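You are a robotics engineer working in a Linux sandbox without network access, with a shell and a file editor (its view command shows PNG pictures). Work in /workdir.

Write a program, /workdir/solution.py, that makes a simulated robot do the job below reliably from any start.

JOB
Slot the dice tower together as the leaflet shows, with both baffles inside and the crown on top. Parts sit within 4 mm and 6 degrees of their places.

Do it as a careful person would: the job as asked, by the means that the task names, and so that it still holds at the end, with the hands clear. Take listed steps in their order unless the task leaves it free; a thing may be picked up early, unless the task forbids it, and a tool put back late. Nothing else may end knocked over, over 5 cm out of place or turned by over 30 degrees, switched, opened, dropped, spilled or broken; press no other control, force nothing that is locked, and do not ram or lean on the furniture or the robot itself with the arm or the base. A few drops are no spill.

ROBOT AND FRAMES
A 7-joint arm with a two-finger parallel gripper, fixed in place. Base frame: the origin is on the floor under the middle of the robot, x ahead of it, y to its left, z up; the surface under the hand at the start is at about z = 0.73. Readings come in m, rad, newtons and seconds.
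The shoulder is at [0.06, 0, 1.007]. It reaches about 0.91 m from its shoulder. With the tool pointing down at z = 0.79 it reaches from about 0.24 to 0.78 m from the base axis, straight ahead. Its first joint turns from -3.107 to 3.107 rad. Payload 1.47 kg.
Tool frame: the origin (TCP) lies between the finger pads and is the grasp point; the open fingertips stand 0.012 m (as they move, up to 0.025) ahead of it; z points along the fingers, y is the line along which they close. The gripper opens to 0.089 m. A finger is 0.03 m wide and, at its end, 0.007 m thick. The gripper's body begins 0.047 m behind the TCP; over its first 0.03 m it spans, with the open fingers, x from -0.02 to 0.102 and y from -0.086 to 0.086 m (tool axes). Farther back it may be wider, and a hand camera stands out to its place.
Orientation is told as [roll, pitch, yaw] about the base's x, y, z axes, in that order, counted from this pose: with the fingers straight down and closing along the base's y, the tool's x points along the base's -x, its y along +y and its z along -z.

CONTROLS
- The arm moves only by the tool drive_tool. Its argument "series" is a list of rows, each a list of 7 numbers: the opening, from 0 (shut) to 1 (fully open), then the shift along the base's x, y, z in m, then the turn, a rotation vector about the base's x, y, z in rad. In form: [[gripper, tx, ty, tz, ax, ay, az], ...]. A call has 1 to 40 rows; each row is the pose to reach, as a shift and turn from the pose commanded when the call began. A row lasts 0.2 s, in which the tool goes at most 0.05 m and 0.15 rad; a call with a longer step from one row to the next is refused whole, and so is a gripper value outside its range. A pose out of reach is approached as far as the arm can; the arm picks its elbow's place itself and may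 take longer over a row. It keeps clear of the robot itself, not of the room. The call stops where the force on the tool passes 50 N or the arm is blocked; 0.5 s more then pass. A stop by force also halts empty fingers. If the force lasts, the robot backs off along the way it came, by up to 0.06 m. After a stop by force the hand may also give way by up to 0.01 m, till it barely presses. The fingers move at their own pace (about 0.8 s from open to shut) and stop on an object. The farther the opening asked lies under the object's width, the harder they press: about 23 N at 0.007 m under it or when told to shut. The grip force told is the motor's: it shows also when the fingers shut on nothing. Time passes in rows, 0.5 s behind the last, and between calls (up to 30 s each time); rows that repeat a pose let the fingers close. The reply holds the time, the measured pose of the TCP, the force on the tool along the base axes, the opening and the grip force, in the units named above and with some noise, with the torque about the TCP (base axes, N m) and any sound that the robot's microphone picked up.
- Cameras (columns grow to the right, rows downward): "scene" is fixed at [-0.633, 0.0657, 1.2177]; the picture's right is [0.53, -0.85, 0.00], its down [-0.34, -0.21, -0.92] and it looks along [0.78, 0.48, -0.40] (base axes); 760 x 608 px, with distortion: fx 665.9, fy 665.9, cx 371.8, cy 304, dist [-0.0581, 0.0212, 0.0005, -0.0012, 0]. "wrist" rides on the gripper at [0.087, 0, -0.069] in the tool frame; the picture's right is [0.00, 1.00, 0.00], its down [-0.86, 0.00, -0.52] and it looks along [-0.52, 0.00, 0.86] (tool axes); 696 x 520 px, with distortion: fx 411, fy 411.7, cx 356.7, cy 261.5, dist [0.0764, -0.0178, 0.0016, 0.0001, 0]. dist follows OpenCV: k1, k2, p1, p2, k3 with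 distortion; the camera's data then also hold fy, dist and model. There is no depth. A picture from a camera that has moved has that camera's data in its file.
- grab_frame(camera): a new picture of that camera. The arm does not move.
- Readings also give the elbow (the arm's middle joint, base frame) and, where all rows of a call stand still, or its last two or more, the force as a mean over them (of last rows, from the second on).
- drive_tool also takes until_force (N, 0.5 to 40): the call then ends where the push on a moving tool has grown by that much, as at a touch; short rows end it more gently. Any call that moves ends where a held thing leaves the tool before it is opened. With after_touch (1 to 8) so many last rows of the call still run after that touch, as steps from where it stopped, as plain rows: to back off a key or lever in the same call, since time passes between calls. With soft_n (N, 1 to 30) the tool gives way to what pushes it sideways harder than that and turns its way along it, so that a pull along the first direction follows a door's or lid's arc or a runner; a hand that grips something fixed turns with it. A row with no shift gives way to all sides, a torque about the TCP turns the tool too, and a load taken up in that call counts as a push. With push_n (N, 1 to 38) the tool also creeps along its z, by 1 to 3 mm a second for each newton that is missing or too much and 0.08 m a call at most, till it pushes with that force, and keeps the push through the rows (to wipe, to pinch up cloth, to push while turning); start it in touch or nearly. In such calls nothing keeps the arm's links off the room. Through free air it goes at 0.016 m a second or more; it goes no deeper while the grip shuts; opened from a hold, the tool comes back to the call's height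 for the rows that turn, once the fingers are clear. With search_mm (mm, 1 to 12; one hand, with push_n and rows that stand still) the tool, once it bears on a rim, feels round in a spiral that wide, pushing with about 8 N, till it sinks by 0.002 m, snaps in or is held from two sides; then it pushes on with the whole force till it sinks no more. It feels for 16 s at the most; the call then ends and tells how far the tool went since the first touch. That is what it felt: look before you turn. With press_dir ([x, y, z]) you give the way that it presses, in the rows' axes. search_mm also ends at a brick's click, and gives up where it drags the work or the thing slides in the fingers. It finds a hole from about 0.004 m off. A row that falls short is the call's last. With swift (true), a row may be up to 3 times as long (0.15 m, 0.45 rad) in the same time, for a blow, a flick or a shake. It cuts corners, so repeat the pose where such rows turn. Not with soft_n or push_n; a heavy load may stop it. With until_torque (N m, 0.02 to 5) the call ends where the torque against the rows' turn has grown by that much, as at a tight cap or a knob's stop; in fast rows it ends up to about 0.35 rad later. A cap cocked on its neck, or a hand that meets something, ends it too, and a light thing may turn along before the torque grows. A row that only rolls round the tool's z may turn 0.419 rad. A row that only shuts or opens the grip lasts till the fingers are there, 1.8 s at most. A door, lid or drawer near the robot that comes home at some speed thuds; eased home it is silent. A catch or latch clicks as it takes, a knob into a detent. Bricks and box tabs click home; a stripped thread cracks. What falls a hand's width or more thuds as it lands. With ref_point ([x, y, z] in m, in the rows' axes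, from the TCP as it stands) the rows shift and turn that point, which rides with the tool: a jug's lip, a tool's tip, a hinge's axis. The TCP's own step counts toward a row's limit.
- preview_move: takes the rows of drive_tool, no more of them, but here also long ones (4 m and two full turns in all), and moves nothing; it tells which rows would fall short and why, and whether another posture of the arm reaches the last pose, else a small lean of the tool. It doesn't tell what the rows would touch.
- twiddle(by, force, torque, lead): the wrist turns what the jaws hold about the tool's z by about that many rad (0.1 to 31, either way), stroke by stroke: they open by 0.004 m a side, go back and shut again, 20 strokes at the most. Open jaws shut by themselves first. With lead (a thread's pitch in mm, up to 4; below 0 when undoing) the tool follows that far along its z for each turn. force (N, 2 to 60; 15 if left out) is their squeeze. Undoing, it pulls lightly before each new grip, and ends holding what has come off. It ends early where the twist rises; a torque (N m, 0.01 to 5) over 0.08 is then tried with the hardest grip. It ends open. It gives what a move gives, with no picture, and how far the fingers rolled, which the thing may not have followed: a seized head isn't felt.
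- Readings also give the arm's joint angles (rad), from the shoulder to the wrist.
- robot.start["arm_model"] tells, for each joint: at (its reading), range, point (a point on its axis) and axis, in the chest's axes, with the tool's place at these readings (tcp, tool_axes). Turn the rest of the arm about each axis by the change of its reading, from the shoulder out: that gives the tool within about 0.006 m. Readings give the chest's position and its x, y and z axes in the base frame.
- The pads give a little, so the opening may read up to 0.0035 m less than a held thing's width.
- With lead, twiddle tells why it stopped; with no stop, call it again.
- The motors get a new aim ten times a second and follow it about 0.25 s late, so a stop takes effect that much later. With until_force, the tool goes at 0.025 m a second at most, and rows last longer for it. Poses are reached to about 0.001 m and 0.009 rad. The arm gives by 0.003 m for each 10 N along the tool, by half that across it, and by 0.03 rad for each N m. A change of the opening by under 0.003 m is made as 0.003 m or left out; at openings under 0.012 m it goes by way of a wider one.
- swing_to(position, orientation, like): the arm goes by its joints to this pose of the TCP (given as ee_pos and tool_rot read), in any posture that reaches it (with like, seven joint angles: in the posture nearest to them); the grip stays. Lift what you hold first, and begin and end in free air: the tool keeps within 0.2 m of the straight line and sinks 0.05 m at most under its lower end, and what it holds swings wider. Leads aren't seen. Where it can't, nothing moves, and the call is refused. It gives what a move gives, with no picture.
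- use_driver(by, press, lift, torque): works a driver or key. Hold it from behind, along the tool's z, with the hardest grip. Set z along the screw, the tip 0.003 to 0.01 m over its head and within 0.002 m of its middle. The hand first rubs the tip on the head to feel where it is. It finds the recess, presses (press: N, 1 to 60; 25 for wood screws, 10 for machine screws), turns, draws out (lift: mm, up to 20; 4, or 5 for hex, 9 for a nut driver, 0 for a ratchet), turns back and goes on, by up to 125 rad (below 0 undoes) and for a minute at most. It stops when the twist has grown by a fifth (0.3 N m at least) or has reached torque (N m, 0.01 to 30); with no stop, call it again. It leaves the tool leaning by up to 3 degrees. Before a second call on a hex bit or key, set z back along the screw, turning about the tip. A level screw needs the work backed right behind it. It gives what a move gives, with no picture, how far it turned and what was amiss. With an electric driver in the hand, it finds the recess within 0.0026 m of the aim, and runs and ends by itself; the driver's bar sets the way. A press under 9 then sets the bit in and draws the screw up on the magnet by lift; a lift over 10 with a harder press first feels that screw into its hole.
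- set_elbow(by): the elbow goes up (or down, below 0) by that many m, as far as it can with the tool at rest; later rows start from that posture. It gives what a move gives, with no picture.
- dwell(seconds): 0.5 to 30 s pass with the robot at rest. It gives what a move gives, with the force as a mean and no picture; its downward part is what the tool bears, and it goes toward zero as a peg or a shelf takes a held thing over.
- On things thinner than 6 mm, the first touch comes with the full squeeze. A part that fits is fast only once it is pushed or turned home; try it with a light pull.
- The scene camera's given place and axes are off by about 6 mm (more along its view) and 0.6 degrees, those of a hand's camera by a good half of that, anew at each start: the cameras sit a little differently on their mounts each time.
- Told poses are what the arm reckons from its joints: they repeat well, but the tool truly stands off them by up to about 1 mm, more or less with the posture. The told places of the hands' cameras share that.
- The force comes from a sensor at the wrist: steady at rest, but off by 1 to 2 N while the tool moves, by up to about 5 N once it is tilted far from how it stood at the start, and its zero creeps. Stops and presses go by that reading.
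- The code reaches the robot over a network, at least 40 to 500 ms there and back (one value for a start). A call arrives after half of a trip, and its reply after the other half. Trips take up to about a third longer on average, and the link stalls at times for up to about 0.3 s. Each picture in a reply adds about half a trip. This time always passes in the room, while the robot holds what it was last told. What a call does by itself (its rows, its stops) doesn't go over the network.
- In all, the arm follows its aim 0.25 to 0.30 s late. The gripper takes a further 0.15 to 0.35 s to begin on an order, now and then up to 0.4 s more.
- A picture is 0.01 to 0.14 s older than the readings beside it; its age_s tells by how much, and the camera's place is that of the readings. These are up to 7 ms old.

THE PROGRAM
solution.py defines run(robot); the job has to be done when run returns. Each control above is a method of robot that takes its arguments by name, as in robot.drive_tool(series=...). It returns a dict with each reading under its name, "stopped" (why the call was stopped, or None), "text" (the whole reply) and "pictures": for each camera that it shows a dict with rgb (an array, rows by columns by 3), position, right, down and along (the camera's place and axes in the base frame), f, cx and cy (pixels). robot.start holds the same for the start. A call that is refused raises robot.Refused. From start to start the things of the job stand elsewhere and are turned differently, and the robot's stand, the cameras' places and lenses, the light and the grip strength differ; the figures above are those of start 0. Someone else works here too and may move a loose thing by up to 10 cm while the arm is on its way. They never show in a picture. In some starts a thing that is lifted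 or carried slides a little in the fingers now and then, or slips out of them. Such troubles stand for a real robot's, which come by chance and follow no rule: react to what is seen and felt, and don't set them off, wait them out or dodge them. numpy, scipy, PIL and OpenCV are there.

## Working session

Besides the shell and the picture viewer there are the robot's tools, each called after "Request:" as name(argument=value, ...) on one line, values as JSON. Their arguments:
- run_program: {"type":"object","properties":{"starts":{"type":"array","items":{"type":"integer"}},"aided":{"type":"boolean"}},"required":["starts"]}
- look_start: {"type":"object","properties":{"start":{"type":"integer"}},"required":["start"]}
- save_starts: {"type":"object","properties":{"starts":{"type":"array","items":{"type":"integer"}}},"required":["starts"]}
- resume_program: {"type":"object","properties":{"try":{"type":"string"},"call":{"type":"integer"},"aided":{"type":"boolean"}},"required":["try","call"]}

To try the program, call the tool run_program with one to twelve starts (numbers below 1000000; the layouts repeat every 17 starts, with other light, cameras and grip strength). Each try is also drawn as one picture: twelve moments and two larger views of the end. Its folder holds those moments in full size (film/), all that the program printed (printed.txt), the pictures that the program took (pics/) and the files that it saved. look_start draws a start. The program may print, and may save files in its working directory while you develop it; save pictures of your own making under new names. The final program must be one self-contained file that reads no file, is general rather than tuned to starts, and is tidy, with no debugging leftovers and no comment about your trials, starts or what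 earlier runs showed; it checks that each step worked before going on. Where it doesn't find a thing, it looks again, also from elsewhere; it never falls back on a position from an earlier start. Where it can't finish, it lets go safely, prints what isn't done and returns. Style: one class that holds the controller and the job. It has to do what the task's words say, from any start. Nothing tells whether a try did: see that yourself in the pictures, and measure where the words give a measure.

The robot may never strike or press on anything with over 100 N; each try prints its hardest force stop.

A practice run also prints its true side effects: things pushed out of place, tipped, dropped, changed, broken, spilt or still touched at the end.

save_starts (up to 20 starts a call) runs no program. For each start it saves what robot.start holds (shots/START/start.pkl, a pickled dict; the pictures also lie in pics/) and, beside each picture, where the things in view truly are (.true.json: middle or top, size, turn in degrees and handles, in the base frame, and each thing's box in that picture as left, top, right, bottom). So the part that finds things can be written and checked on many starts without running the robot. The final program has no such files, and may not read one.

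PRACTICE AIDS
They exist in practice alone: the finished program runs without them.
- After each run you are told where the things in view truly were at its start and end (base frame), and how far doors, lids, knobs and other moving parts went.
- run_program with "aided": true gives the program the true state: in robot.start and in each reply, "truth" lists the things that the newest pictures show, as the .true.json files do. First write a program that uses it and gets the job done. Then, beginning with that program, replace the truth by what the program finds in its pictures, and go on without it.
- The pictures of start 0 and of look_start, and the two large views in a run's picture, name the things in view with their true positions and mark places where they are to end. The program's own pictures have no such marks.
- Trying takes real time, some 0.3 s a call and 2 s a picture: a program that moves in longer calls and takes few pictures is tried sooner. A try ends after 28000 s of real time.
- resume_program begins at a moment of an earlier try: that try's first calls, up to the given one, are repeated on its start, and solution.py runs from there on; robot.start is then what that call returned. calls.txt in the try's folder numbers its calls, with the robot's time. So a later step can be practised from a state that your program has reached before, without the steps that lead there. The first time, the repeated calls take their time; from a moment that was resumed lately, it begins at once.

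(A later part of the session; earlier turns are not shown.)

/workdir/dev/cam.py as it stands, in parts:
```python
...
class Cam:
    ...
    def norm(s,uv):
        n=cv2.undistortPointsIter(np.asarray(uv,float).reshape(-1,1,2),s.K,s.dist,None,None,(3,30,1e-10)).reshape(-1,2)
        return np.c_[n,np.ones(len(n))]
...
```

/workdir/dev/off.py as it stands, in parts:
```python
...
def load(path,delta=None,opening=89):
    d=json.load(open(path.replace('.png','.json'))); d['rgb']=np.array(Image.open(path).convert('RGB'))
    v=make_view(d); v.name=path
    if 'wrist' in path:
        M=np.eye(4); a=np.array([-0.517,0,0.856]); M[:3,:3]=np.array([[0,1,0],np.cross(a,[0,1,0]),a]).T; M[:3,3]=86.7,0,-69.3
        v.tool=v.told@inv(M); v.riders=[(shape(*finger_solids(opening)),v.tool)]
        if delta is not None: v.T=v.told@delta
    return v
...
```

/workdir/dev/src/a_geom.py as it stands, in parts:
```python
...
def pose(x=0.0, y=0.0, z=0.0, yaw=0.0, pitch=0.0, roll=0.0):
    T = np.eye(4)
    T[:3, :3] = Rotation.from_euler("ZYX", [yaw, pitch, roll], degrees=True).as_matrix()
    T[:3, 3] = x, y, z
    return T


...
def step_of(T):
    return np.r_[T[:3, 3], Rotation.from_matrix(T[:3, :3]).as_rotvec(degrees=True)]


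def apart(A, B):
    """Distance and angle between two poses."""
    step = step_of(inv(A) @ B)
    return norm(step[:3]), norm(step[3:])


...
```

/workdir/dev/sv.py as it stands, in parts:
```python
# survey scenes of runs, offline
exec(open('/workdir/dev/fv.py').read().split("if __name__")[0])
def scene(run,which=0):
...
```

```bash
cd /workdir/dev; cat src/z_dev.py; cat mk.sh br.py lg.sh ins.sh sub.py fv.py; ls; ls ../runs
```

```text
# ================= development trailer =================
import time as _time, pickle as _pickle, traceback as _tb, re as _re
_S = dict(n=0, pics=0, fits=[], t0=_time.process_time(), log=None, truth=None)
def _p(*a):
    if _S['log'] is None: _S['log']=open('log.txt','w')
    print(*a,file=_S['log'],flush=True)
def _show(T): return np.round(np.r_[T[:3,3],Rotation.from_matrix(T[:3,:3]).as_euler('ZYX',degrees=True)],1).tolist()
def _swivel(r):
    T=told_tool(r); w=T[:3,3]-246.8*T[:3,2]-SHOULDER; e=np.array(r['elbow'])*1e3-SHOULDER
    return -cross2(w[:2]/norm(w[:2]),e[:2])
class _Bot:
    def __init__(s, r): s.r=r; s.start=r.start; s.Refused=r.Refused
    def __getattr__(s, k):
        f=getattr(s.r,k)
        def g(**kw):
            _S['n']+=1
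            try: r=f(**kw)
            except s.Refused as e:
                _p('  REFUSED',k,str(e)[:300]); raise
            if k=='grab_frame':
                _S['pics']+=1
                for p in r['pictures'].values(): p['n']=_S['pics']
                if r.get('truth'):
                    t=r['truth']; t=t['things'] if isinstance(t,dict) else t
                    now={(x['name'][:11],*[round(c*1e3) for c in x['centre']],x.get('yaw'),x.get('tilt')) for x in t if 'centre' in x}
                    new=now-(_S['truth'] or set()); _S['truth']=now|(_S['truth'] or set())
                    if new: _p('   truth',sorted(new,key=str))
            elif k=='preview_move': _p(f"  #{_S['n']} preview {r['text'][-300:]}")
            else:
                extra=' '.join(l for l in r['text'].split('\n') if (':' not in l[:16] or 'reach' in l or 'sound' in l) and not l.startswith('joints allow'))
                _p(f"  #{_S['n']} t{r['clock']:.0f} {k if k!='drive_tool' else len(kw['series'])} {kw.get('until_force','')} {np.round(np.array(r['ee_pos'])*1e3,1).tolist()} F{r['ft_force']} w{r['width']*1e3:.1f} J{np.round(r['joint angles'],1).tolist()} sw{_swivel(r):.0f}".replace(', ',' '), r['stopped'] or '', extra[:150])
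            return r
        return g
_make_view=make_view
def make_view(p):
    v=_make_view(p); v.n=p.get('n',0); return v
_fit=fit
def fit(parts,frame,views,spread,others=(),**kw):
    r=_fit(parts,frame,views,spread,others,**kw)
    st=[f.name for f in _tb.extract_stack()[:-1] if f.name not in('refit','g','<listcomp>','<genexpr>')]
    names=[_S['names'].get(id(f),'?') for f,_ in parts]
    if st[-1] not in ('best_guess','measure_load'): _p(f"    fit{len(_S['fits'])} {st[-1]} {'+'.join(n[:8] for n in names)} v{[v.n for v in views]} share {r.share:.2f} n {r.count} step {np.round(step_of(inv(frame)@r.motion@frame),2).tolist()}".replace(', ',' '))
    _S['fits'].append(dict(parts=[(_S['names'].get(id(f)),T) for f,T in parts],others=[(_S['names'].get(id(f)),T) for f,T in others],frame=frame,spread=spread,motion=r.motion,kw=kw,
        share=r.share,fn=st[-1],views=[dict(n=v.n,T=v.T,told=v.told,tool=v.tool,riders=v.riders) for v in views]))
    return r
_hand_eye=hand_eye
def hand_eye(*a):
    r=_hand_eye(*a); _p('    hand_eye',np.round(step_of(r),2).tolist()); return r
def _wrap(name,after=None):
    f=getattr(DiceTower,name,None)
    if f is None: return
    def g(self,*a,**k):
        _p(f"> {name}",*[x.name for x in a if hasattr(x,'kind')],f"cpu {_time.process_time()-_S['t0']:.0f}")
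        r=f(self,*a,**k)
        if after: after(self,r,a)
        return r
    setattr(DiceTower,name,g)
def _state(s,r=None,a=None):
    for t in (s.board,s.base,*s.parts):
        if t.T is not None and (t.placed or t.kind in('board','base','crown')): _p('     ',t.name,np.round(step_of(inv(s.base.T@t.seat)@t.T),1).tolist() if t.placed else _show(t.T))
for _n in ('survey','inspect_tower'): _wrap(_n,_state)
_tk=DiceTower.take
def _t(s,thing,plan):
    _p('     plan cost %.0f grasp'%plan.cost,_show(plan.grasp),'tool',np.round(coordinates(thing.T@plan.grasp)).tolist(),'->',np.round(coordinates(plan.route[-1]@plan.grasp)).tolist(),'out',plan.out[:3,3].round().tolist()); return _tk(s,thing,plan)
DiceTower.take=_t
_bg=DiceTower.best_guess
def _b(s,thing,guesses,views,*a):
    k=len(_S['fits']); r=_bg(s,thing,guesses,views,*a)
    _p(f'     guess {thing.name} fit{k}..',' '.join('%.0f'%(100*f['share']) for f in _S['fits'][k+1::2]),'->',_show(thing.T) if r else None); return r
DiceTower.best_guess=_b
for _n in ('site_base','take','set_part','let_go','align','insert','set_down','straighten','regroup','search','retrieve','examine','put_back','drag'): _wrap(_n)
_ml=DiceTower.measure_load
def _m(self,view):
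    g=self.grip; k=len(_S['fits']); _ml(self,view); e=step_of(inv(g)@self.grip)
    _p(f"     load fit{k}..",' '.join('%.0f'%(100*f['share']) for f in _S['fits'][k:]),'change',np.round(e,1).tolist(),'centre',np.round(carry(view.tool@self.grip,self.held.shape.hull.mean(0))).tolist())
DiceTower.measure_load=_m
_drive=DiceTower.drive
def _d(self,tools,**k):
    r=_drive(self,tools,**k); e=step_of(inv(tools[-1])@self.tool)
    if k or not r or norm(e[:3])>1.2: _p('     arrived' if r else '     NOT ARRIVED',np.round(e,2).tolist())
    return r
DiceTower.drive=_d
_si=Setback.__init__
def _s2(self,*a): _p('!! SETBACK',*a); _si(self,*a)
Setback.__init__=_s2
def run(robot):
    job=DiceTower(_Bot(robot))
    _S['names']={id(t.shape):t.name for t in (job.board,job.base,*job.parts)}; _S['names'][id(job.leaflet)]='leaflet'
    try: getattr(job,'main',job.build)()
    except Exception:
        _p(_tb.format_exc()); print(_tb.format_exc()[-100:])
        job.robot.grab_frame(camera='wrist'); job.robot.grab_frame(camera='scene')
    finally:
        _pickle.dump(dict(pics=_S['pics'],fits=_S['fits'],mount=job.mount,err=job.mount_error),open('fits.pkl','wb'))
        print('cpu %.0f calls %d pics %d'%(_time.process_time()-_S['t0'],_S['n'],_S['pics']))
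#!/bin/bash
cd /workdir/dev/src
if [ "$1" = final ]; then cat a_geom.py b_vision.py c_arm.py d_job.py > /workdir/solution.py
else cat a_geom.py b_vision.py c_arm.py d_job.py z_dev.py $1 > /workdir/solution.py; fi
python3 -m py_compile /workdir/solution.py && rm -rf /workdir/__pycache__
# brief of runs: br.py RUNPREFIX...
import sys,glob,re,json
for pre in sys.argv[1:]:
  for run in sorted(glob.glob(f'/workdir/runs/{pre}*')):
    try: L=open(run+'/log.txt').read().split('\n')
    except Exception: print(run,'no log'); continue
    out=[run.split('/')[-1]]; fn=''; state=[]
    for l in L:
        if l.startswith('>'):
            w=l.split(); fn=w[1]; name=''.join(x[:3] for x in w[2:-2][:2])
            if fn=='set_part': out.append('|'+name)
            elif fn in('set_down','straighten','survey','search','retrieve','put_back','drag'): out.append(fn.upper()+name)
            if fn=='inspect_tower': state=[]
        elif 'load fit' in l:
            e=json.loads(re.search(r'change (\[.*?\])',l).group(1)); sh=l.split('..')[1].split('change')[0].split()
            if max(map(abs,e[:3]))>2.5 or max(map(abs,e[3:]))>2: out.append('slide(%.0f,%.0f,%.0f°)'%(e[0],e[2],max(e[3:],key=abs)))
            if max(map(int,sh[:-1] or sh))<55: out.append('lowshare%d'%max(map(int,sh[:-1] or sh)))
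        elif 'NOT ARRIVED' in l:
            e=json.loads(l[l.index('['):]); out.append('stop[%.0f]'%max(e[:3],key=abs))
        elif 'SETBACK' in l: out.append('!!'+l[11:]+'!!')
        elif 'Error' in l or 'Failure' in l and 'raise' not in l: out.append('!!!'+l[:90])
        elif l.startswith('DROP'): out.append(l)
        elif 'REFUSED' in l: out.append(l[:80])
        elif re.match(r'    fit\d+ ',l):
            sh=float(re.search(r'share ([\d.]+)',l).group(1)); n=int(re.search(r' n (\d+)',l).group(1))
            if sh<0.5 and n>40: out.append('weak:'+' '.join(l.split()[:3])+'=%.2f'%sh)
        elif re.match(r'      (first|second|upper|lower|blue|red|crown)',l) and fn=='inspect_tower':
            e=json.loads(l[l.index('['):])
            if abs(e[2])<100:
                state.append(max(map(abs,e[:3])))
                if state[-1]>2.5: out.append('off:'+l.split()[0]+str(e[:3]).replace(' ',''))
    t=[l for l in L if l.startswith('  #')]
    print(' '.join(out),'END',len(state),'max %.1f'%max(state or [0]),t[-1].split()[1] if t else '')
#!/bin/bash
# lg.sh RUN [from-pattern] [to-pattern]
f=$(ls -d /workdir/runs/$1* | head -1)/log.txt
grep -v "find crown\|find base" $f | sed 's/stopped in row \([0-9]*\): the force on the tool changed.*/TOUCH row \1/' | sed -n "/${2:-.}/,/${3:-zzzz}/p" | cut -c1-${W:-170}
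#!/bin/bash
# ins.sh RUN PART : compact insertion log
W=150 ./lg.sh $1 "insert $2" "${3:-let_go}" | grep "load\|fit\|ARRIVED\|TOUCH" | sed 's/J\[.*\] sw[-0-9]*//; s/load fit[0-9]*\.\. .* change/load/; s/ centre.*//; s/  #[0-9]* t[0-9]* [0-9]* 7 \[[^]]*\]//; s/    fit[0-9]* align .* v\[[0-9]*\]//; s/NOT ARRIVED/NA/; s/, / /g; s/share //' | tr -s ' ' | paste -sd' ' | sed 's/ load/\nload/g' | cut -c1-200
def sub(f,*pairs):
    f='/workdir/dev/src/'+f; s=open(f).read()
    for a,b in pairs:
        assert s.count(a)>=1,(f,a); s=s.replace(a,b)
    open(f,'w').write(s)
# view saved fits: fv.py RUN k [k...]   (k = fit index; append r to redo the fit with the present code)
import pickle,os
exec(open('/workdir/dev/off.py').read())
SH={'board':board_shape(),'base':base_shape(),'crown':crown_shape(),'blue end panel':panel_shape(187),'red end panel':panel_shape(135),'leaflet':shape(block(-330,330,220,450,0,130))}
for a in('left','right','first','second'): SH[a+' side wall']=wall_shape()
for a in('upper','lower'): SH[a+' baffle']=baffle_shape()
_c={}
def pic(run,w):
    files=[f for f in sorted(glob.glob(run+'/pics/*.png')) if '/000_' not in f]
    d=lambda f:norm(np.array(json.load(open(f.replace('.png','.json')))['position'])*1e3-w['told'][:3,3])
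    off=len(files)-_c[run].get('pics',len(files))
    i=w['n']-1+off
    return files[min(range(len(files)),key=lambda j:abs(j-i)+10*d(files[j]))]
def getfit(run,k):
    run=glob.glob(f'/workdir/runs/{run}*')[0]
    if run not in _c: _c[run]=pickle.load(open(run+'/fits.pkl','rb'))
    f=dict(_c[run]['fits'][k]); V=[]
    for w in f['views']:
        v=load(pic(run,w)); v.T=w['T']; v.tool=w['tool']; v.riders=w['riders']; V.append(v)
    f['views']=V
    for key in('parts','others'): f[key]=[(SH[n],T) for n,T in f[key] if n]
    return f
if __name__=='__main__':
    ims=[]
    for k in sys.argv[2:]:
        f=getfit(sys.argv[1],int(k.rstrip('r'))); M=f['motion']
        if k.endswith('r'):
            r=fit(f['parts'],f['frame'],f['views'],f['spread'],f['others'],**f['kw']); M=r.motion
            print(k,round(r.share,2),r.count,np.round(step_of(inv(f['frame'])@M@f['frame']),2))
        for v in f['views']: ims.append(overlay(v,[(s,M@T) for s,T in f['parts']],f['others'],sc=3,crop=True))
    n=len(ims); sheet(ims,'/workdir/pics/a.png',*((n,900,800) if n<=2 else (3,640,600) if n!=4 else (2,850,640)))
ba.py
br.py
cam.py
col.py
explore_base.py
fv.py
fw.py
ins.sh
lay.py
lg.sh
mk.sh
mk2.sh
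mock.py
mont.py
o1.py
off.py
s1.py
s2.py
s3.py
s4.py
se.py
se2.py
shape.py
src
src_011
src_013
st.py
sub.py
sv.py
t1.py
t2.py
t3.py
t4.py
x1.py
x2.py
002_start12
003_start7
004_start12
005_start11
006_start11
006_start3
006_start8
007_start16
008_start3
009_start3
010_start3
011_start3
012_start11
012_start3
013_start17
013_start18
013_start19
013_start20
013_start21
013_start22
013_start23
013_start24
014_start25
014_start26
014_start27
014_start28
014_start29
014_start30
014_start31
014_start32
014_start33
014_start34
014_start35
014_start36
```

```bash
cd /workdir/dev; python3 br.py 014 | cut -c1-900; ls ../runs/014_start28; ls ../runs/014_start28/film; cat off.py
```

```text
014_start25 SURVEY SET_DOWN |firsid |secsid |uppbaf |lowbaf |bluend |redend off:first[-0.7,-3.3,0.1] STRAIGHTENfirsid weak:fit329 inspect_tower lower=0.45 |cro END 7 max 1.9 t765
014_start26 SURVEY weak:fit56 approach base=0.20 !!the base isn't where it was!! PUT_BACK SURVEY SET_DOWN |firsid |secsid |uppbaf stop[-8] !!the arm was held up on its way!! SURVEY |uppbaf stop[-48] !!the arm was held up on its way!! SURVEY |uppbaf |lowbaf slide(-2,-4,-2°) stop[-9] weak:fit398 align second=0.35 slide(2,5,2°) weak:fit409 align second=0.31 |bluend off:first[-0.8,4.4,-0.7] STRAIGHTENfirsid |redend |cro END 7 max 1.9 t1053
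014_start27 SURVEY SET_DOWN |firsid |secsid |uppbaf |lowbaf slide(-4,-16,2°) weak:fit223 inspect_tower lower=0.28 !!the lower baffle isn't in its place!! PUT_BACK SURVEY SEARCHlowbaf |lowbaf RETRIEVElowbaf !!the lower baffle can't be taken where it lies!! PUT_BACK SURVEY |lowbaf RETRIEVElowbaf !!the lower baffle can't be taken where it lies!! PUT_BACK SURVEY |lowbaf RETRIEVElowbaf !!the lower baffle can't be taken where it lies!! PUT_BACK SURVEY |lowbaf RETRIEVElowbaf !!the lower baffle can't be taken where it lies!! PUT_BACK SURVEY |lowbaf RETRIEVElowbaf !!the lower baffle can't be taken where it lies!! PUT_BACK SURVEY |lowbaf RETRIEVElowbaf !!the lower baffle can't be taken where it lies!! PUT_BACK SURVEY |lowbaf RETRIEVElowbaf !!the lower baffle can't be taken where it lies!! PUT_BACK SURVEY |lowbaf RETRIEVElowbaf !!the lower baffle can't be taken where it lies!! PUT_BACK SURVEY |lowb
014_start28 SURVEY SET_DOWN |firsid |secsid |uppbaf slide(0,-7,1°) |lowbaf |bluend off:second[0.6,-4.4,-0.4] off:upper[-0.8,-2.0,-3.3] STRAIGHTENsecsid |redend weak:fit324 align second=0.48 off:second[-0.5,-2.9,-0.3] |cro stop[-4] weak:fit383 inspect_tower crown=0.38 off:second[-1.1,-3.9,0.0] END 7 max 3.9 t747
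014_start29 SURVEY SET_DOWN |firsid |secsid |uppbaf |lowbaf |bluend weak:fit267 align second=0.45 off:first[0.5,-4.6,0.3] STRAIGHTENfirsid |redend off:second[1.0,3.0,0.4] |cro END 7 max 2.2 t767
014_start30 SURVEY SET_DOWN |firsid |secsid |uppbaf |lowbaf |bluend slide(0,3,0°) off:first[0.6,-4.4,-0.6] STRAIGHTENfirsid |redend off:second[0.6,2.8,-0.4] |cro END 7 max 1.1 t784
014_start31 SURVEY weak:fit56 approach base=0.12 !!the base isn't where it was!! PUT_BACK SURVEY SET_DOWN |firsid |secsid |uppbaf |lowbaf stop[-4] stop[-4] stop[-17] stop[-4] weak:fit321 align second=0.45 stop[-4] stop[-19] weak:fit343 align second=0.47 stop[-4] stop[-17] !!the lower baffle doesn't go in!! SURVEY off:first[0.1,-4.7,-0.4] |lowbaf off:first[-0.0,-5.7,-0.7] STRAIGHTENfirsid |bluend weak:fit485 align second=0.42 |redend off:first[-0.1,-4.3,-0.4] STRAIGHTENfirsid |cro END 7 max 1.9 t1152
014_start32 SURVEY |firsid |secsid stop[-20] stop[-17] stop[-18] stop[-20] stop[-20] stop[-19] stop[-18] |uppbaf slide(-0,-9,-0°) |lowbaf |bluend |redend off:first[0.3,-3.5,0.3] STRAIGHTENfirsid |cro slide(-0,-5,0°) END 7 max 2.3 t784
014_start33 SURVEY slide(-2,-3,2°) SET_DOWN |firsid off:first[0.0,-4.6,0.8] STRAIGHTENfirsid off:first[-0.0,-3.8,0.9] |secsid slide(0,-7,0°) |uppbaf |lowbaf |bluend slide(0,-4,-0°) |redend slide(-1,-3,0°) |cro END 7 max 2.3 t752
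014_start34 SURVEY SET_DOWN |firsid slide(4,1,1°) |secsid slide(3,1,1°) off:second[1.1,-4.0,0.1] STRAIGHTENsecsid |uppbaf |lowbaf slide(2,-4,1°) stop[-13] slide(2,-4,1°) weak:fit233 align second=0.47 stop[-10] slide(-3,5,-0°) weak:fit244 align second=0.45 off:second[1.2,2.7,-0.6] |bluend |redend |cro END 7 max 1.3 t922
014_start35 SURVEY SET_DOWN |firsid stop[-17] stop[-17] stop[-18] |secsid stop[-17] stop[-19] stop[-17] stop[-19] stop[-18] stop[-18] stop[-18] |uppbaf |lowbaf |bluend off:second[0.7,2.6,-0.1] |redend |cro END 7 max 1.6 t812
014_start36 SURVEY weak:fit0 find_board board=0.48 SET_DOWN |firsid |secsid stop[-16] |uppbaf slide(-0,-15,-1°) !!the upper baffle slipped out of the fingers!! PUT_BACK SURVEY SEARCHuppbaf |uppbaf |lowbaf slide(-2,-5,1°) |bluend off:second[1.1,5.1,0.7] STRAIGHTENsecsid |redend |cro !!the crown slipped out of the fingers!! PUT_BACK SURVEY |cro END 7 max 2.0 t1169
calls.txt
film
film.png
fits.pkl
log.txt
pics
printed.txt
solution.py
00_0s.png
01_51s.png
02_108s.png
03_160s.png
04_215s.png
05_290s.png
06_388s.png
07_484s.png
08_578s.png
09_641s.png
10_703s.png
11_748s.png
import sys, json, glob, time, numpy as np, cv2
from PIL import Image
G={}
for f in ('a_geom','b_vision','c_arm'): exec(compile(open(f'/workdir/dev/src/{f}.py').read(),f,'exec'),globals())
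def load(path,delta=None,opening=89):
    d=json.load(open(path.replace('.png','.json'))); d['rgb']=np.array(Image.open(path).convert('RGB'))
    v=make_view(d); v.name=path
    if 'wrist' in path:
        M=np.eye(4); a=np.array([-0.517,0,0.856]); M[:3,:3]=np.array([[0,1,0],np.cross(a,[0,1,0]),a]).T; M[:3,3]=86.7,0,-69.3
        v.tool=v.told@inv(M); v.riders=[(shape(*finger_solids(opening)),v.tool)]
        if delta is not None: v.T=v.told@delta
    return v
def overlay(v,parts,others=(),sc=2,crop=False,gamma=0.75):
    im=cv2.resize((255*(v.rgb/255.)**gamma).astype(np.uint8),None,fx=sc,fy=sc,interpolation=cv2.INTER_CUBIC)
    bl=[*parts,*others]; U=[]
    for f,T in parts:
        P=carry(T,f.points); uv=project(v,P[visible(v,P,bl)]); U.append(uv)
        for u in uv: cv2.circle(im,(int((u[0]+.5)*sc),int((u[1]+.5)*sc)),1,(0,255,255),-1)
    U=np.vstack(U)
    if crop and len(U):
        lo=(U.min(0)*sc-40).clip(0).astype(int); hi=(U.max(0)*sc+40).astype(int); im=im[lo[1]:hi[1],lo[0]:hi[0]]
    return im
def sheet(ims,out,cols=2,w=980,h=735):
    T=[]
    for im in ims:
        s=min(w/im.shape[1],h/im.shape[0]); im=cv2.resize(im,None,fx=s,fy=s,interpolation=cv2.INTER_AREA)
        W=np.zeros((h,w,3),np.uint8); W[:im.shape[0],:im.shape[1]]=im[:h,:w]; T.append(W)
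    while len(T)%cols: T.append(np.zeros_like(T[0]))
    Image.fromarray(np.vstack([np.hstack(T[i:i+cols]) for i in range(0,len(T),cols)])).save(out)
def show(T): return np.round(np.r_[T[:3,3],Rotation.from_matrix(T[:3,:3]).as_euler('ZYX',degrees=True)],2).tolist()
```

View /workdir/start0/pics/000_scene.png

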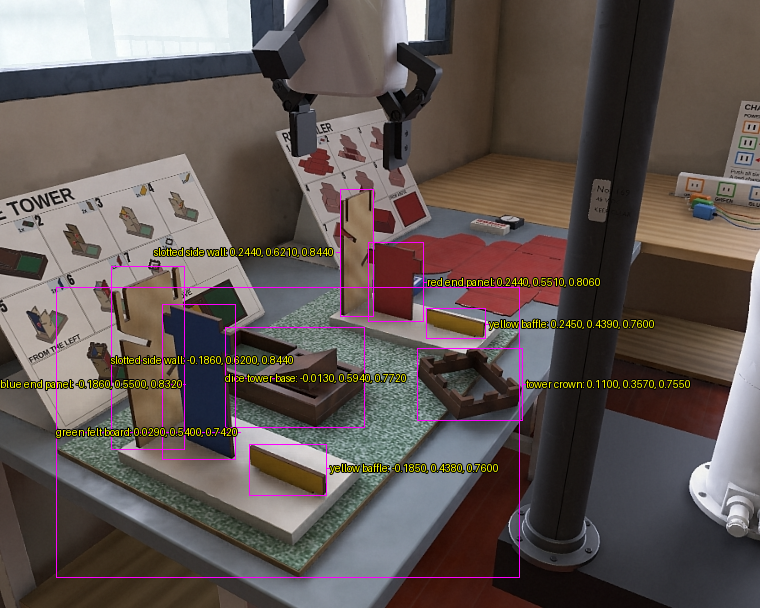

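```bash
cd /workdir/dev; ./ins.sh 014_start31 "lower" "SETBACK"; echo; W=150 ./lg.sh 014_start31 "SETBACK the lower" "insert lower" | grep -v "^  #\|guess" | head -40;  W=150 ./lg.sh 014_start31 "set_part upper" "set_part lower" | grep -v "^  #\|guess" | tail -12
```

```text
load [-0.5 0.2 1.0 0.1 -1.4 0.2]  0.68 n 669 step [0.98 -0.2 -0.25 -0.03 -0.05 -0.11] 
load [-0.4 0.1 1.0 0.1 -0.4 0.1]  0.62 n 453 step [0.24 -0.36 -0.05 0.02 -0.02 -0.01]  F[-0.9 -0.3 2.4] w6.0 TOUCH row 9  NA [0.45 1.05 -4.17 -0.21 -0.03 0.03] 
load [-0.3 0.0 0.8 -0.2 -0.5 0.1]  0.51 n 450 step [-0.63 -0.31 0.87 -0.01 -0.05 -0.38]  F[-0.5 -0.3 2.4] w6.0 TOUCH row 10  NA [0.22 1.65 -4.38 -0.03 -0.11 -0.11] 
load [0.7 -0.0 -2.1 0.4 0.1 -0.1]  0.50 n 441 step [0.1 -0.21 0.09 -0.0 -0.03 -0.18]  F[-1.1 -0.2 1.0] w6.0 TOUCH row 16  NA [0.31 0.03 -17.33 0.02 -0.09 0.2] 
load [-0.7 0.0 1.7 -0.3 -0.3 0.0]  0.52 n 465 step [-0.15 0.75 -0.31 -0.04 -0.02 -0.08]  F[-0.7 0.0 2.1] w6.0 TOUCH row 10  NA [0.67 1.04 -3.76 -0.23 0.06 -0.2] 
load [0.1 -0.0 -0.2 0.3 -0.2 -0.0]  0.45 n 434 step [0.35 -0.48 -0.29 -0.0 -0.01 0.06]  F[-1.0 -0.3 2.3] w6.0 TOUCH row 10  NA [1.09 1.49 -4.35 -0.06 -0.01 -0.05] 
load [0.2 -0.0 -0.6 0.0 0.0 -0.0]  0.54 n 441 step [-0.26 0.26 -0.03 0.0 -0.01 0.1]  F[-1.2 0.2 1.1] w6.0 TOUCH row 16  NA [0.82 -0.1 -18.61 -0.1 0.08 0.16] 
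load [-0.5 0.1 1.2 -0.3 -0.4 0.1]  0.47 n 456 step [-0.39 1.02 -0.43 -0.05 -0.03 0.15]  F[-1.3 -0.4 2.3] w6.0 TOUCH row 10  NA [0.86 0.92 -4.31 0.15 0.08 -0.13] 
load [0.3 -0.0 -0.8 0.3 0.1 -0.0]  0.57 n 452 step [0.71 -0.78 -0.31 -0.05 -0.06 0.21]  F[-0.4 -0.9 2.8] w6.0 TOUCH row 6  NA [2.75 0.46 -17.08 -0.23 -0.22 -0.21] 
load [0.2 0.0 -0.6 -0.2 0.2 -0.0]  0.69 n 654 step [0.24 -0.72 0.7 0.02 -0.02 -0.19] 
load [0.0 0.0 -0.1 -0.0 -0.1 -0.0]  0.68 n 459 step [0.15 0.23 0.06 -0.01 -0.03 -0.05]  fit431 inspect_tower base v[92 93] 0.85 n 1042 step [0.12 -0.06 -0.07 0.02 -0.05 0.01]  fit432 inspect_tower sec
load [-0.7 0.0 -0.5 0.2 -0.3 -0.0] 
load [-0.4 0.0 0.5 -0.1 -0.1 0.0]  0.80 n 735 step [0.38 0.41 -0.01 -0.03 0.02 0.17] 
load [0.1 0.0 -0.3 -0.0 0.1 0.0]  0.60 n 693 step [-1.42 -0.11 0.03 -0.03 -0.05 0.16] 
load [-0.1 -0.0 0.2 -0.0 -0.0 -0.0]  0.42 n 573 step [0.53 0.25 0.04 -0.04 -0.02 -0.04]  fit486 inspect_tower base v[106 107] 0.83 n 847 step [-0.08 0.05 0.7 0.02 -0.0 0.04]  fit487 inspect_tower seco
load [-0.1 0.0 0.2 0.1 -0.5 -0.0] 
load [-0.2 0.0 0.2 -0.0 -0.1 0.1]  0.68 n 751 step [0.38 0.57 -0.55 0.1 0.04 -0.18] 
load [0.2 -0.0 -0.6 -0.0 0.7 -0.1]  0.61 n 690 step [-1.24 -0.12 -0.7 0.03 -0.08 -0.11] 
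load [-0.2 -0.0 0.4 -0.0 -0.4 -0.0]  0.56 n 579 step [-0.02 -0.14 0.13 0.0 -0.05 -0.07]  fit536 inspect_tower base v[117 118] 0.87 n 840 step [0.02 0.1 -0.55 0.01 -0.03 0.02]  fit537 inspect_tower sec
load [-0.2 0.1 1.2 0.5 0.3 -0.1] 
load [0.5 -0.2 -0.5 -0.7 -0.5 0.1]  0.70 n 567 step [-1.34 0.09 -0.43 0.01 -0.01 -0.22] 
load [0.1 0.1 0.0 0.2 -0.1 -0.0]  0.67 n 531 step [-0.4 0.35 -0.11 0.01 -0.02 -0.22]  fit584 inspect_tower base v[129 130] 0.90 n 995 step [0.05 -0.03 0.35 -0.02 -0.02 -0.07]  fit585 inspect_tower sec

!! SETBACK the lower baffle doesn't go in
> regroup cpu 130
> survey cpu 131
    fit377 survey board v[77 78 79 80 81 82 83 84] share 0.69 n 1813 step [1.24 -0.33 0.19 0.04 -0.03 0.1]
    fit404 survey board+base+second s+second s+lower ba+blue end+red end +crown v[85] share 0.74 n 2875 step [-1.35 -0.77 0.72 -0.06 0.22 0.08]
      board [80.5, 469.1, 739.2, -5.2, -0.1, 0.0]
      base [94.6, 539.6, 740.2, 173.2, 0.4, -0.1]
      first side wall [0.0, 0.0, 0.0, -0.0, 0.0, -0.0]
      second side wall [0.0, 0.0, 0.0, -0.0, 0.0, -0.0]
      upper baffle [-0.0, -0.0, 0.0, -0.0, -0.0, 0.0]
      crown [126.7, 382.7, 739.9, 0.2, 0.2, 0.0]
> inspect_tower cpu 162
    fit405 inspect_tower base v[86 87] share 0.83 n 1000 step [-0.14 0.15 -0.3 0.02 -0.03 0.08]
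    fit406 inspect_tower second s v[86 87] share 0.81 n 577 step [0.13 -4.72 -0.39 1.44 -0.26 0.04]
    fit407 inspect_tower second s v[86 87] share 0.83 n 514 step [0.18 -0.28 -0.64 0.06 -0.23 -0.33]
    fit408 inspect_tower lower ba v[86 87] share 0.69 n 147 step [0.08 -0.91 1.42 0.24 -0.16 0.09]
      board [80.5, 469.1, 739.2, -5.2, -0.1, 0.0]
      base [94.7, 539.4, 739.9, 173.3, 0.3, -0.1]
      first side wall [0.1, -4.7, -0.4, 1.4, -0.3, 0.0]
      second side wall [0.2, -0.3, -0.6, 0.1, -0.2, -0.3]
      upper baffle [0.1, -0.9, 1.4, 0.2, -0.2, 0.1]
      crown [126.7, 382.7, 739.9, 0.2, 0.2, 0.0]
> set_part lower baffle cpu 163
> insert lower baffle cpu 164
> inspect_tower cpu 108
    fit241 inspect_tower base v[54 55] share 0.86 n 1032 step [-0.01 -0.18 0.25 -0.05 -0.01 -0.09]
    fit242 inspect_tower second s v[54 55] share 0.76 n 639 step [-0.71 1.12 0.25 -0.29 -0.05 0.17]
    fit243 inspect_tower second s v[54 55] share 0.77 n 705 step [-1.05 0.48 -0.03 -0.22 -0.01 0.35]
    fit244 inspect_tower lower ba v[54 55] share 0.89 n 141 step [0.45 -1.44 0.54 0.07 -0.21 -0.03]
      board [79.3, 469.6, 739.0, -5.3, -0.0, -0.0]
      base [101.0, 537.6, 739.7, 175.0, 0.1, 0.1]
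      first side wall [-0.7, 1.1, 0.2, -0.3, -0.1, 0.2]
      second side wall [-1.1, 0.5, -0.0, -0.2, -0.0, 0.3]
      upper baffle [0.4, -1.4, 0.5, 0.1, -0.2, -0.0]
      crown [125.2, 383.0, 740.0, 0.1, 0.2, 0.1]
> set_part lower baffle cpu 112
```

```bash
cd /workdir/dev; W=175 ./lg.sh 014_start31 "set_part lower" "SETBACK the lower" | sed 's/J\[.*\] sw[-0-9]*//' | head -52; grep -n "load fit" ../runs/014_start31/log.txt | sed -n 14,28p | cut -c1-150
```

```text
> set_part lower baffle cpu 112
> take lower baffle cpu 112
     plan cost 59 grasp [0.0, 0.0, 3.0, 180.0, 0.0, 180.0] tool [-142.0, 388.0, 784.0, 265.0, 0.0, 0.0] -> [125.0, 535.0, 853.0, 85.0, -4.0, -55.0] out [0.0, -0.0, 30.0]
  #165 t489 5  [99.5 559.9 1096.1] F[-0.4 -0.2 0.1] w16.1   
  #166 t491 swing_to  [97.5 560.2 1096.5] F[-0.7 0.3 0.2] w16.1   
  #167 t492 3  [99.4 559.7 1096.0] F[-0.3 0.2 0.1] w16.1   
     arrived [-1.77, 0.85, 0.51, 0.0, 0.11, -0.0]
  #168 t500 29  [-139.0 387.5 848.9] F[-0.3 0.3 -0.2] w16.1   
     arrived [0.0, -2.57, 0.4, 0.15, 0.12, 0.26]
    fit245 approach lower ba v[56] share 0.96 n 116 step [0.52 0.26 0.01 -0.01 -0.0 -0.15]
  #170 t501 3  [-139.7 387.5 841.7] F[-0.1 0.3 0.2] w16.1   
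     arrived [0.58, -2.19, 0.61, 0.14, 0.12, 0.11]
  #171 t504 13 5 [-140.6 388.1 783.9] F[0.0 0.3 0.3] w16.1   
     arrived [0.07, -1.61, 0.42, 0.14, 0.12, 0.11]
  #172 t506 3  [-141.7 387.6 784.2] F[-4.2 1.4 0.3] w6.0   
  #173 t509 10  [-140.1 387.4 813.9] F[-0.2 0.1 -0.1] w6.0   
     arrived [0.05, -1.42, 0.28, 0.17, 0.0, -0.06]
     load fit246.. 74 78 75 77 39 38 40 29 25 78 change [-0.1, -0.0, 0.9, -0.1, 0.5, -0.1] centre [-140.0, 387.0, 791.0]
  #176 t528 33  [-94.2 370.3 939.4] F[-1.1 0.0 0.2] w6.0   
  #177 t535 32  [55.8 540.6 901.3] F[-0.9 -0.1 0.8] w6.0   
> insert lower baffle cpu 123
> align lower baffle cpu 123
     load fit256.. 77 81 73 64 54 58 51 56 53 84 change [-0.5, 0.2, 1.0, 0.1, -1.4, 0.2] centre [74.0, 540.0, 889.0]
    fit266 align second s+second s+lower ba v[59] share 0.68 n 669 step [0.98 -0.2 -0.25 -0.03 -0.05 -0.11]
  #180 t538 6  [62.6 539.1 896.5] F[-1.0 -0.1 0.7] w6.0   
  #181 t543 22 7 [82.2 537.2 882.6] F[-0.8 -0.4 0.7] w6.0   
     arrived [-0.16, 0.18, -0.22, 0.07, -0.2, -0.1]
  #182 t544 2 7 [82.1 537.2 882.5] F[-0.8 -0.4 0.8] w6.0   
     arrived [-0.17, 0.04, -0.24, 0.07, -0.2, -0.1]
> align lower baffle cpu 124
     load fit267.. 78 81 76 56 68 70 65 47 51 87 change [-0.4, 0.1, 1.0, 0.1, -0.4, 0.1] centre [100.0, 537.0, 870.0]
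    fit277 align second s+second s+lower ba v[61] share 0.62 n 453 step [0.24 -0.36 -0.05 0.02 -0.02 -0.01]
  #185 t547 3  [82.9 537.4 881.4] F[-0.6 0.0 0.8] w6.0   
  #186 t553 27 7 [108.4 534.6 864.4] F[-0.8 -0.2 3.6] w6.0   
     arrived [0.02, 0.78, 0.72, -0.21, 0.27, 0.17]
  #187 t556 9 7 [124.3 533.4 853.6] F[-0.9 -0.3 2.4] w6.0  TOUCH row 9
  #188 t558 dwell  [124.2 533.6 853.7] F[-0.6 -0.1 1.6] w6.0   
     NOT ARRIVED [0.45, 1.05, -4.17, -0.21, -0.03, 0.03]
  #189 t562 21  [82.5 537.1 880.9] F[-0.7 -0.1 0.9] w6.0   
> align lower baffle cpu 125
     load fit278.. 75 75 73 62 65 61 59 47 46 72 change [-0.3, 0.0, 0.8, -0.2, -0.5, 0.1] centre [99.0, 537.0, 869.0]
    fit288 align second s+second s+lower ba v[63] share 0.51 n 450 step [-0.63 -0.31 0.87 -0.01 -0.05 -0.38]
  #192 t565 3  [82.6 537.0 880.9] F[-0.7 0.0 0.8] w6.0   
  #193 t571 26 7 [107.5 535.4 865.5] F[-0.1 -0.1 5.0] w6.0   
     arrived [0.4, 1.44, -0.58, -0.03, -0.24, -0.09]
  #194 t574 10 7 [124.1 533.5 854.0] F[-0.5 -0.3 2.4] w6.0  TOUCH row 10
  #195 t575 dwell  [124.1 533.7 854.1] F[-0.6 -0.3 1.7] w6.0   
     NOT ARRIVED [0.22, 1.65, -4.38, -0.03, -0.11, -0.11]
  #196 t580 21  [83.1 537.1 880.5] F[-0.7 -0.1 1.1] w6.0   
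> align lower baffle cpu 126
     load fit289.. 67 69 73 69 62 66 64 56 51 82 change [0.7, -0.0, -2.1, 0.4, 0.1, -0.1] centre [101.0, 536.0, 868.0]
    fit299 align second s+second s+lower ba v[65] share 0.50 n 441 step [0.1 -0.21 0.09 -0.0 -0.03 -0.18]
286:     load fit267.. 78 81 76 56 68 70 65 47 51 87 change [-0.4, 0.1, 1.0, 0.1, -0.4, 0.1] centre [100.0, 537.0, 870.0]
296:     load fit278.. 75 75 73 62 65 61 59 47 46 72 change [-0.3, 0.0, 0.8, -0.2, -0.5, 0.1] centre [99.0, 537.0, 869.0]
306:     load fit289.. 67 69 73 69 62 66 64 56 51 82 change [0.7, -0.0, -2.1, 0.4, 0.1, -0.1] centre [101.0, 536.0, 868.0]
314:     load fit300.. 75 75 70 56 62 60 45 40 34 86 change [-0.7, 0.0, 1.7, -0.3, -0.3, 0.0] centre [98.0, 537.0, 870.0]
324:     load fit311.. 73 78 73 64 66 65 56 47 56 82 change [0.1, -0.0, -0.2, 0.3, -0.2, -0.0] centre [101.0, 539.0, 869.0]
334:     load fit322.. 73 77 75 51 72 71 60 53 59 83 change [0.2, -0.0, -0.6, 0.0, 0.0, -0.0] centre [102.0, 537.0, 869.0]
342:     load fit333.. 77 76 76 64 64 58 49 49 44 87 change [-0.5, 0.1, 1.2, -0.3, -0.4, 0.1] centre [98.0, 538.0, 869.0]
352:     load fit344.. 77 78 77 68 72 65 66 53 58 77 change [0.3, -0.0, -0.8, 0.3, 0.1, -0.0] centre [102.0, 535.0, 869.0]
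411:     load fit409.. 76 75 79 54 48 54 49 33 50 89 change [0.2, 0.0, -0.6, -0.2, 0.2, -0.0] centre [67.0, 545.0, 887.0]
419:     load fit420.. 74 80 79 66 55 66 59 46 44 86 change [0.0, 0.0, -0.1, -0.0, -0.1, -0.0] centre [92.0, 541.0, 870.0]
489:     load fit443.. 76 75 76 60 54 43 44 43 48 88 change [-0.7, 0.0, -0.5, 0.2, -0.3, -0.0] centre [-130.0, 500.0, 862.0]
494:     load fit453.. 74 75 75 46 46 45 47 45 43 77 change [-0.4, 0.0, 0.5, -0.1, -0.1, 0.0] centre [184.0, 530.0, 1076.0]
502:     load fit464.. 71 75 82 73 43 41 41 41 35 85 change [0.1, 0.0, -0.3, -0.0, 0.1, 0.0] centre [183.0, 530.0, 1005.0]
510:     load fit475.. 73 74 76 67 37 41 36 30 33 79 change [-0.1, -0.0, 0.2, -0.0, -0.0, -0.0] centre [186.0, 531.0, 912.0]
550:     load fit493.. 70 74 72 55 59 49 47 46 44 81 change [-0.1, 0.0, 0.2, 0.1, -0.5, -0.0] centre [298.0, 460.0, 838.0]
```

```bash
cd /workdir/dev; cat > ml_prep.py <<'E'
# collects every measure_load call of some runs into ml.pkl
exec(open('/workdir/dev/fv.py').read().split("if __name__")[0])
out=[]
for run in sorted(glob.glob('/workdir/runs/014*')):
    D=pickle.load(open(run+'/fits.pkl','rb')); F=D['fits']
    files=[f for f in sorted(glob.glob(run+'/pics/*.png')) if '/000_' not in f]
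    pos=np.array([json.load(open(f.replace('.png','.json')))['position'] for f in files])*1e3
    off=len(files)-D['pics']
    def path(w): return files[np.argmin(np.abs(np.arange(len(files))-(w['n']-1+off))+10*norm(pos-w['told'][:3,3],axis=1))]
    k=0; last=None
    while k<len(F):
        f=F[k]
        if f['fn']=='measure_load' and len(f['views'])==2:
            name,T=f['parts'][0]; tool=f['views'][0]['tool']; grip=inv(tool)@T@pose(z=-5)
            fin=F[k+9] if k+9<len(F) and F[k+9]['fn']=='measure_load' and len(F[k+9]['views'])==1 else None
            new=last is None or apart(last,grip)[0]>0.01 or apart(last,grip)[1]>0.01
            last=grip if fin is None else inv(tool)@fin['motion']@fin['parts'][0][1]
            out.append(dict(run=run[-2:],k=k,name=name,grip=grip,new=new,old=last,others=f['others'],views=[dict(w,path=path(w)) for w in f['views']]))
            k+=9
        else: k+=1
pickle.dump(out,open('ml.pkl','wb')); print(len(out),sum(o['new'] for o in out))
E
python3 ml_prep.py
cat > ml_old.py <<'E'
exec(open('/workdir/dev/fv.py').read().split("if __name__")[0])
L=pickle.load(open('ml.pkl','rb'))
for o in L:
    if o['new']: g0=o['grip']; print('\n'+o['run'],o['name'][:6],end=': ')
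    e=step_of(inv(g0)@o['old']); print('(%.1f %.1f %.1f)'%(e[0],e[2],e[4]),end=' ')
E
python3 ml_old.py | grep -v "base\|crown" | cut -c1-150 | head -80
```

```text
321 94

25 second: (-0.5 -0.2 -0.4) (-0.4 -0.5 -0.1) (-0.4 -0.5 -0.1) 
25 second: (-0.2 0.4 -0.5) (-0.2 0.3 -0.2) (0.1 0.2 -0.1) 
25 lower : (0.6 0.4 -0.4) (0.9 0.3 -1.0) (0.9 0.4 -0.9) 
25 lower : (0.4 0.6 -0.4) (0.6 1.1 0.0) (0.6 0.9 -0.5) 
25 blue e: (0.9 0.0 -0.2) (0.6 0.4 -0.3) (0.4 0.5 -0.2) (0.2 0.7 -0.4) 
25 red en: (-0.1 0.2 -0.7) (-0.1 0.3 -0.7) (0.1 0.2 -0.9) (-0.6 0.1 -1.5) 
26 second: (0.2 -1.4 -0.5) (1.7 -0.3 0.0) (1.7 -0.2 0.0) 
26 second: (0.2 -0.6 0.1) (2.4 1.2 0.4) (0.2 0.3 0.6) 
26 lower : (0.4 0.4 0.1) (0.4 0.3 0.1) (0.6 0.0 -0.1) 
26 lower : (0.6 0.6 0.1) (0.7 -0.2 -0.8) (-0.8 -4.1 -2.3) (-2.0 -3.4 -1.9) (0.3 1.4 0.6) 
26 blue e: (-0.2 0.7 -0.2) (-0.7 0.5 -0.4) (-0.9 0.7 -0.3) (-0.4 0.6 -0.4) 
26 red en: (-0.4 0.6 -0.4) (-0.2 0.9 0.4) (-0.3 1.3 -0.1) (-0.4 0.9 -0.3) 
27 second: (0.8 1.2 -0.0) (0.7 1.5 0.0) (0.8 1.9 0.0) 
27 second: (-0.7 -0.2 -0.8) (-0.7 -0.3 -0.8) (-0.5 -0.5 -0.8) 
27 lower : (-0.1 0.6 -0.1) (-0.1 0.8 0.4) (-0.1 0.7 0.3) 
27 lower : (0.6 0.2 0.2) (0.7 -0.0 -0.0) (-3.2 -15.8 1.7) 
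28 second: (-0.1 0.1 -0.1) (-0.6 0.4 -0.3) (-0.8 0.7 -0.3) 
28 second: (-0.3 -0.4 0.1) (-0.8 0.4 0.0) (-1.3 0.8 -0.1) 
28 lower : (-0.2 1.3 -0.5) (0.0 -5.3 0.6) (-0.1 -5.1 0.8) 
28 lower : (-0.7 0.8 -1.0) (0.3 0.1 -0.6) (-0.1 1.0 -0.9) 
28 blue e: (-0.5 1.5 -0.5) (-0.3 1.3 -0.6) (-0.4 1.0 0.0) (-0.7 1.1 -1.1) 
28 red en: (0.1 0.2 -0.5) (-0.7 0.0 -0.8) (-0.5 -0.0 -1.2) (-0.3 -0.3 -0.9) 
29 second: (-0.0 -0.0 -0.2) (0.1 -0.3 0.2) (-0.3 0.3 0.1) 
29 second: (0.2 0.3 -0.2) (0.2 0.7 -0.1) (0.2 1.0 -0.1) 
29 lower : (0.0 -0.0 -0.1) (-0.4 1.9 -1.1) (0.2 0.2 -0.4) 
29 lower : (-0.2 -0.4 -0.3) (-0.8 1.6 0.8) (-0.5 0.8 0.2) 
29 blue e: (-1.7 0.6 -1.2) (-1.2 1.8 -0.4) (-0.9 1.7 -0.0) (-0.7 2.4 -0.2) 
29 red en: (-0.2 1.5 -0.3) (-0.5 0.5 -0.6) (-0.6 0.7 -0.8) (-1.0 1.3 -0.9) 
30 second: (0.8 0.4 -0.1) (1.6 0.7 0.3) (1.6 0.5 0.4) 
30 second: (-0.8 1.2 -0.0) (0.1 1.8 0.3) (1.5 2.7 0.3) 
30 lower : (-1.0 1.1 -0.1) (-1.2 1.0 -0.7) (-1.5 0.9 -0.3) 
30 lower : (0.1 0.7 -0.3) (-0.7 2.7 -1.1) (-1.0 3.2 -1.2) 
30 blue e: (1.5 0.3 -0.3) (1.9 3.1 0.2) (1.9 3.1 0.2) (1.4 2.1 1.1) 
30 red en: (-0.4 2.2 0.3) (-2.3 1.1 0.1) (-1.5 0.9 0.2) (-1.4 0.8 0.3) 
31 second: (0.7 -1.7 1.0) (-0.6 -0.2 0.2) (-0.6 -0.2 0.1) 
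31 second: (-0.5 0.8 -0.4) (-0.6 0.4 -0.3) (-0.9 0.8 -0.3) 
31 lower : (-0.7 0.6 0.4) (-2.3 2.1 1.2) (-2.2 2.2 0.8) 
31 lower : (-0.1 0.9 0.5) (-0.5 1.9 -0.9) (-0.9 2.9 -1.2) (-1.2 3.6 -1.7) (-0.4 1.6 -1.6) (-1.2 3.3 -1.9) (-1.0 3.1 -2.1) (-0.8 2.5 -2.1) (-1.4 3.7 -2
31 blue e: (-0.7 -0.5 -0.3) (-1.1 0.1 -0.4) (-0.9 -0.2 -0.3) (-1.1 -0.0 -0.3) 
31 red en: (-0.1 0.2 -0.5) (-0.2 0.4 -0.5) (-0.0 -0.1 0.2) (-0.2 0.2 -0.2) 
32 second: (0.2 0.3 -0.1) (0.4 -0.0 0.1) (1.0 -0.3 0.3) 
32 second: (0.5 -1.4 -0.4) (0.6 -1.2 -0.2) (0.7 -1.3 -0.1) (0.5 -1.6 -0.2) (0.4 -1.4 -0.2) (0.2 -0.9 -0.2) (0.2 -0.8 -0.3) (0.7 -1.6 -0.1) (0.8 -1.2 -
32 lower : (0.1 0.5 -0.2) (-0.2 -8.4 -0.1) (-0.2 -8.6 -0.3) 
32 lower : (-0.3 0.3 0.2) (0.2 0.6 -0.1) (0.0 1.0 0.1) 
32 blue e: (-0.3 0.7 -0.5) (0.1 0.6 -0.4) (0.2 0.6 -0.5) (0.3 0.4 -0.4) 
32 red en: (-1.1 1.3 -0.7) (-0.3 1.3 -0.4) (0.2 0.8 -0.1) (-0.5 0.5 -0.9) 
33 second: (0.0 -0.7 -0.3) (-0.0 -0.4 -0.2) (-0.2 -0.3 -0.3) 
33 second: (-0.3 -0.8 -0.3) (0.2 -7.9 -0.1) (-0.3 -7.2 -0.3) 
33 lower : (-0.1 0.2 0.5) (-0.0 1.3 -0.7) (-0.2 1.3 -0.1) 
33 lower : (0.2 -0.2 0.3) (0.2 0.8 0.7) (0.8 -0.3 0.4) 
33 blue e: (0.5 -0.7 -0.2) (0.6 -5.1 -0.2) (-0.3 -5.2 -0.4) (-0.1 -5.6 -0.1) 
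33 red en: (0.1 0.6 -0.6) (-0.6 -2.1 -0.5) (-0.3 -1.5 -0.6) (-0.4 -1.6 -0.5) 
34 second: (-0.5 -0.1 0.2) (3.1 0.8 1.4) (2.9 1.0 1.3) 
34 second: (-0.4 0.5 -0.1) (2.2 1.3 0.7) (1.8 2.6 0.6) 
34 lower : (-0.4 0.5 -0.7) (-1.2 1.1 0.3) (-1.1 1.1 0.1) 
34 lower : (0.2 0.7 -0.4) (-0.7 2.8 -1.1) (1.0 -1.1 0.0) (2.8 -5.0 1.1) (-0.2 0.0 1.0) 
34 blue e: (1.2 0.6 0.2) (-1.0 1.4 -0.1) (-1.2 1.7 -0.3) (-1.1 1.7 -0.3) 
34 red en: (-0.4 0.8 -0.4) (-1.0 0.9 0.1) (-1.3 0.7 -0.4) (-0.7 0.8 -0.0) 
35 second: (0.7 -0.4 0.1) (0.7 0.3 0.3) (0.8 0.9 0.9) (0.9 0.9 0.6) (0.7 0.3 1.0) (0.8 0.6 1.0) 
35 second: (-0.5 -0.3 -0.4) (-0.5 -1.3 -0.4) (-1.3 -0.6 0.0) (-0.7 -0.8 -0.4) (-1.1 -0.6 -0.5) (-1.2 -0.4 -0.4) (-1.2 -0.2 -0.6) (-1.2 -0.5 0.1) (-0.6
35 lower : (-0.2 1.0 0.5) (-0.2 1.4 1.0) (-0.6 1.3 -0.3) 
35 lower : (-0.4 0.7 0.2) (0.1 0.3 0.2) (1.0 -2.1 0.3) 
35 blue e: (-0.1 0.2 -0.4) (-0.9 0.2 -0.2) (-0.4 0.3 -0.1) (-0.3 0.3 -0.2) 
35 red en: (-0.8 1.3 -0.6) (-0.4 0.8 -0.5) (-0.5 0.6 -0.2) (-0.3 0.4 -0.2) 
36 second: (1.1 1.2 -0.2) (1.1 2.3 -0.2) (1.1 1.9 -0.5) 
36 second: (-0.9 0.1 0.2) (-0.1 0.1 0.3) (-0.8 0.3 -0.2) (-1.0 -0.2 -0.2) 
36 lower : (-0.2 -14.8 -0.1) 
36 lower : (-0.1 0.2 -0.3) (-0.2 0.4 0.6) (-0.1 -0.2 -0.2) 
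36 lower : (-0.1 0.1 0.0) (-2.6 -4.6 0.3) (-2.8 -3.6 1.2) 
36 blue e: (0.8 -1.2 0.0) (1.6 -1.2 0.3) (1.5 -1.3 0.3) (1.2 -1.2 -0.1) 
36 red en: (0.0 -0.1 0.3) (-0.4 0.4 0.1) (-0.7 0.3 0.6) (-0.6 0.1 0.9) 
```

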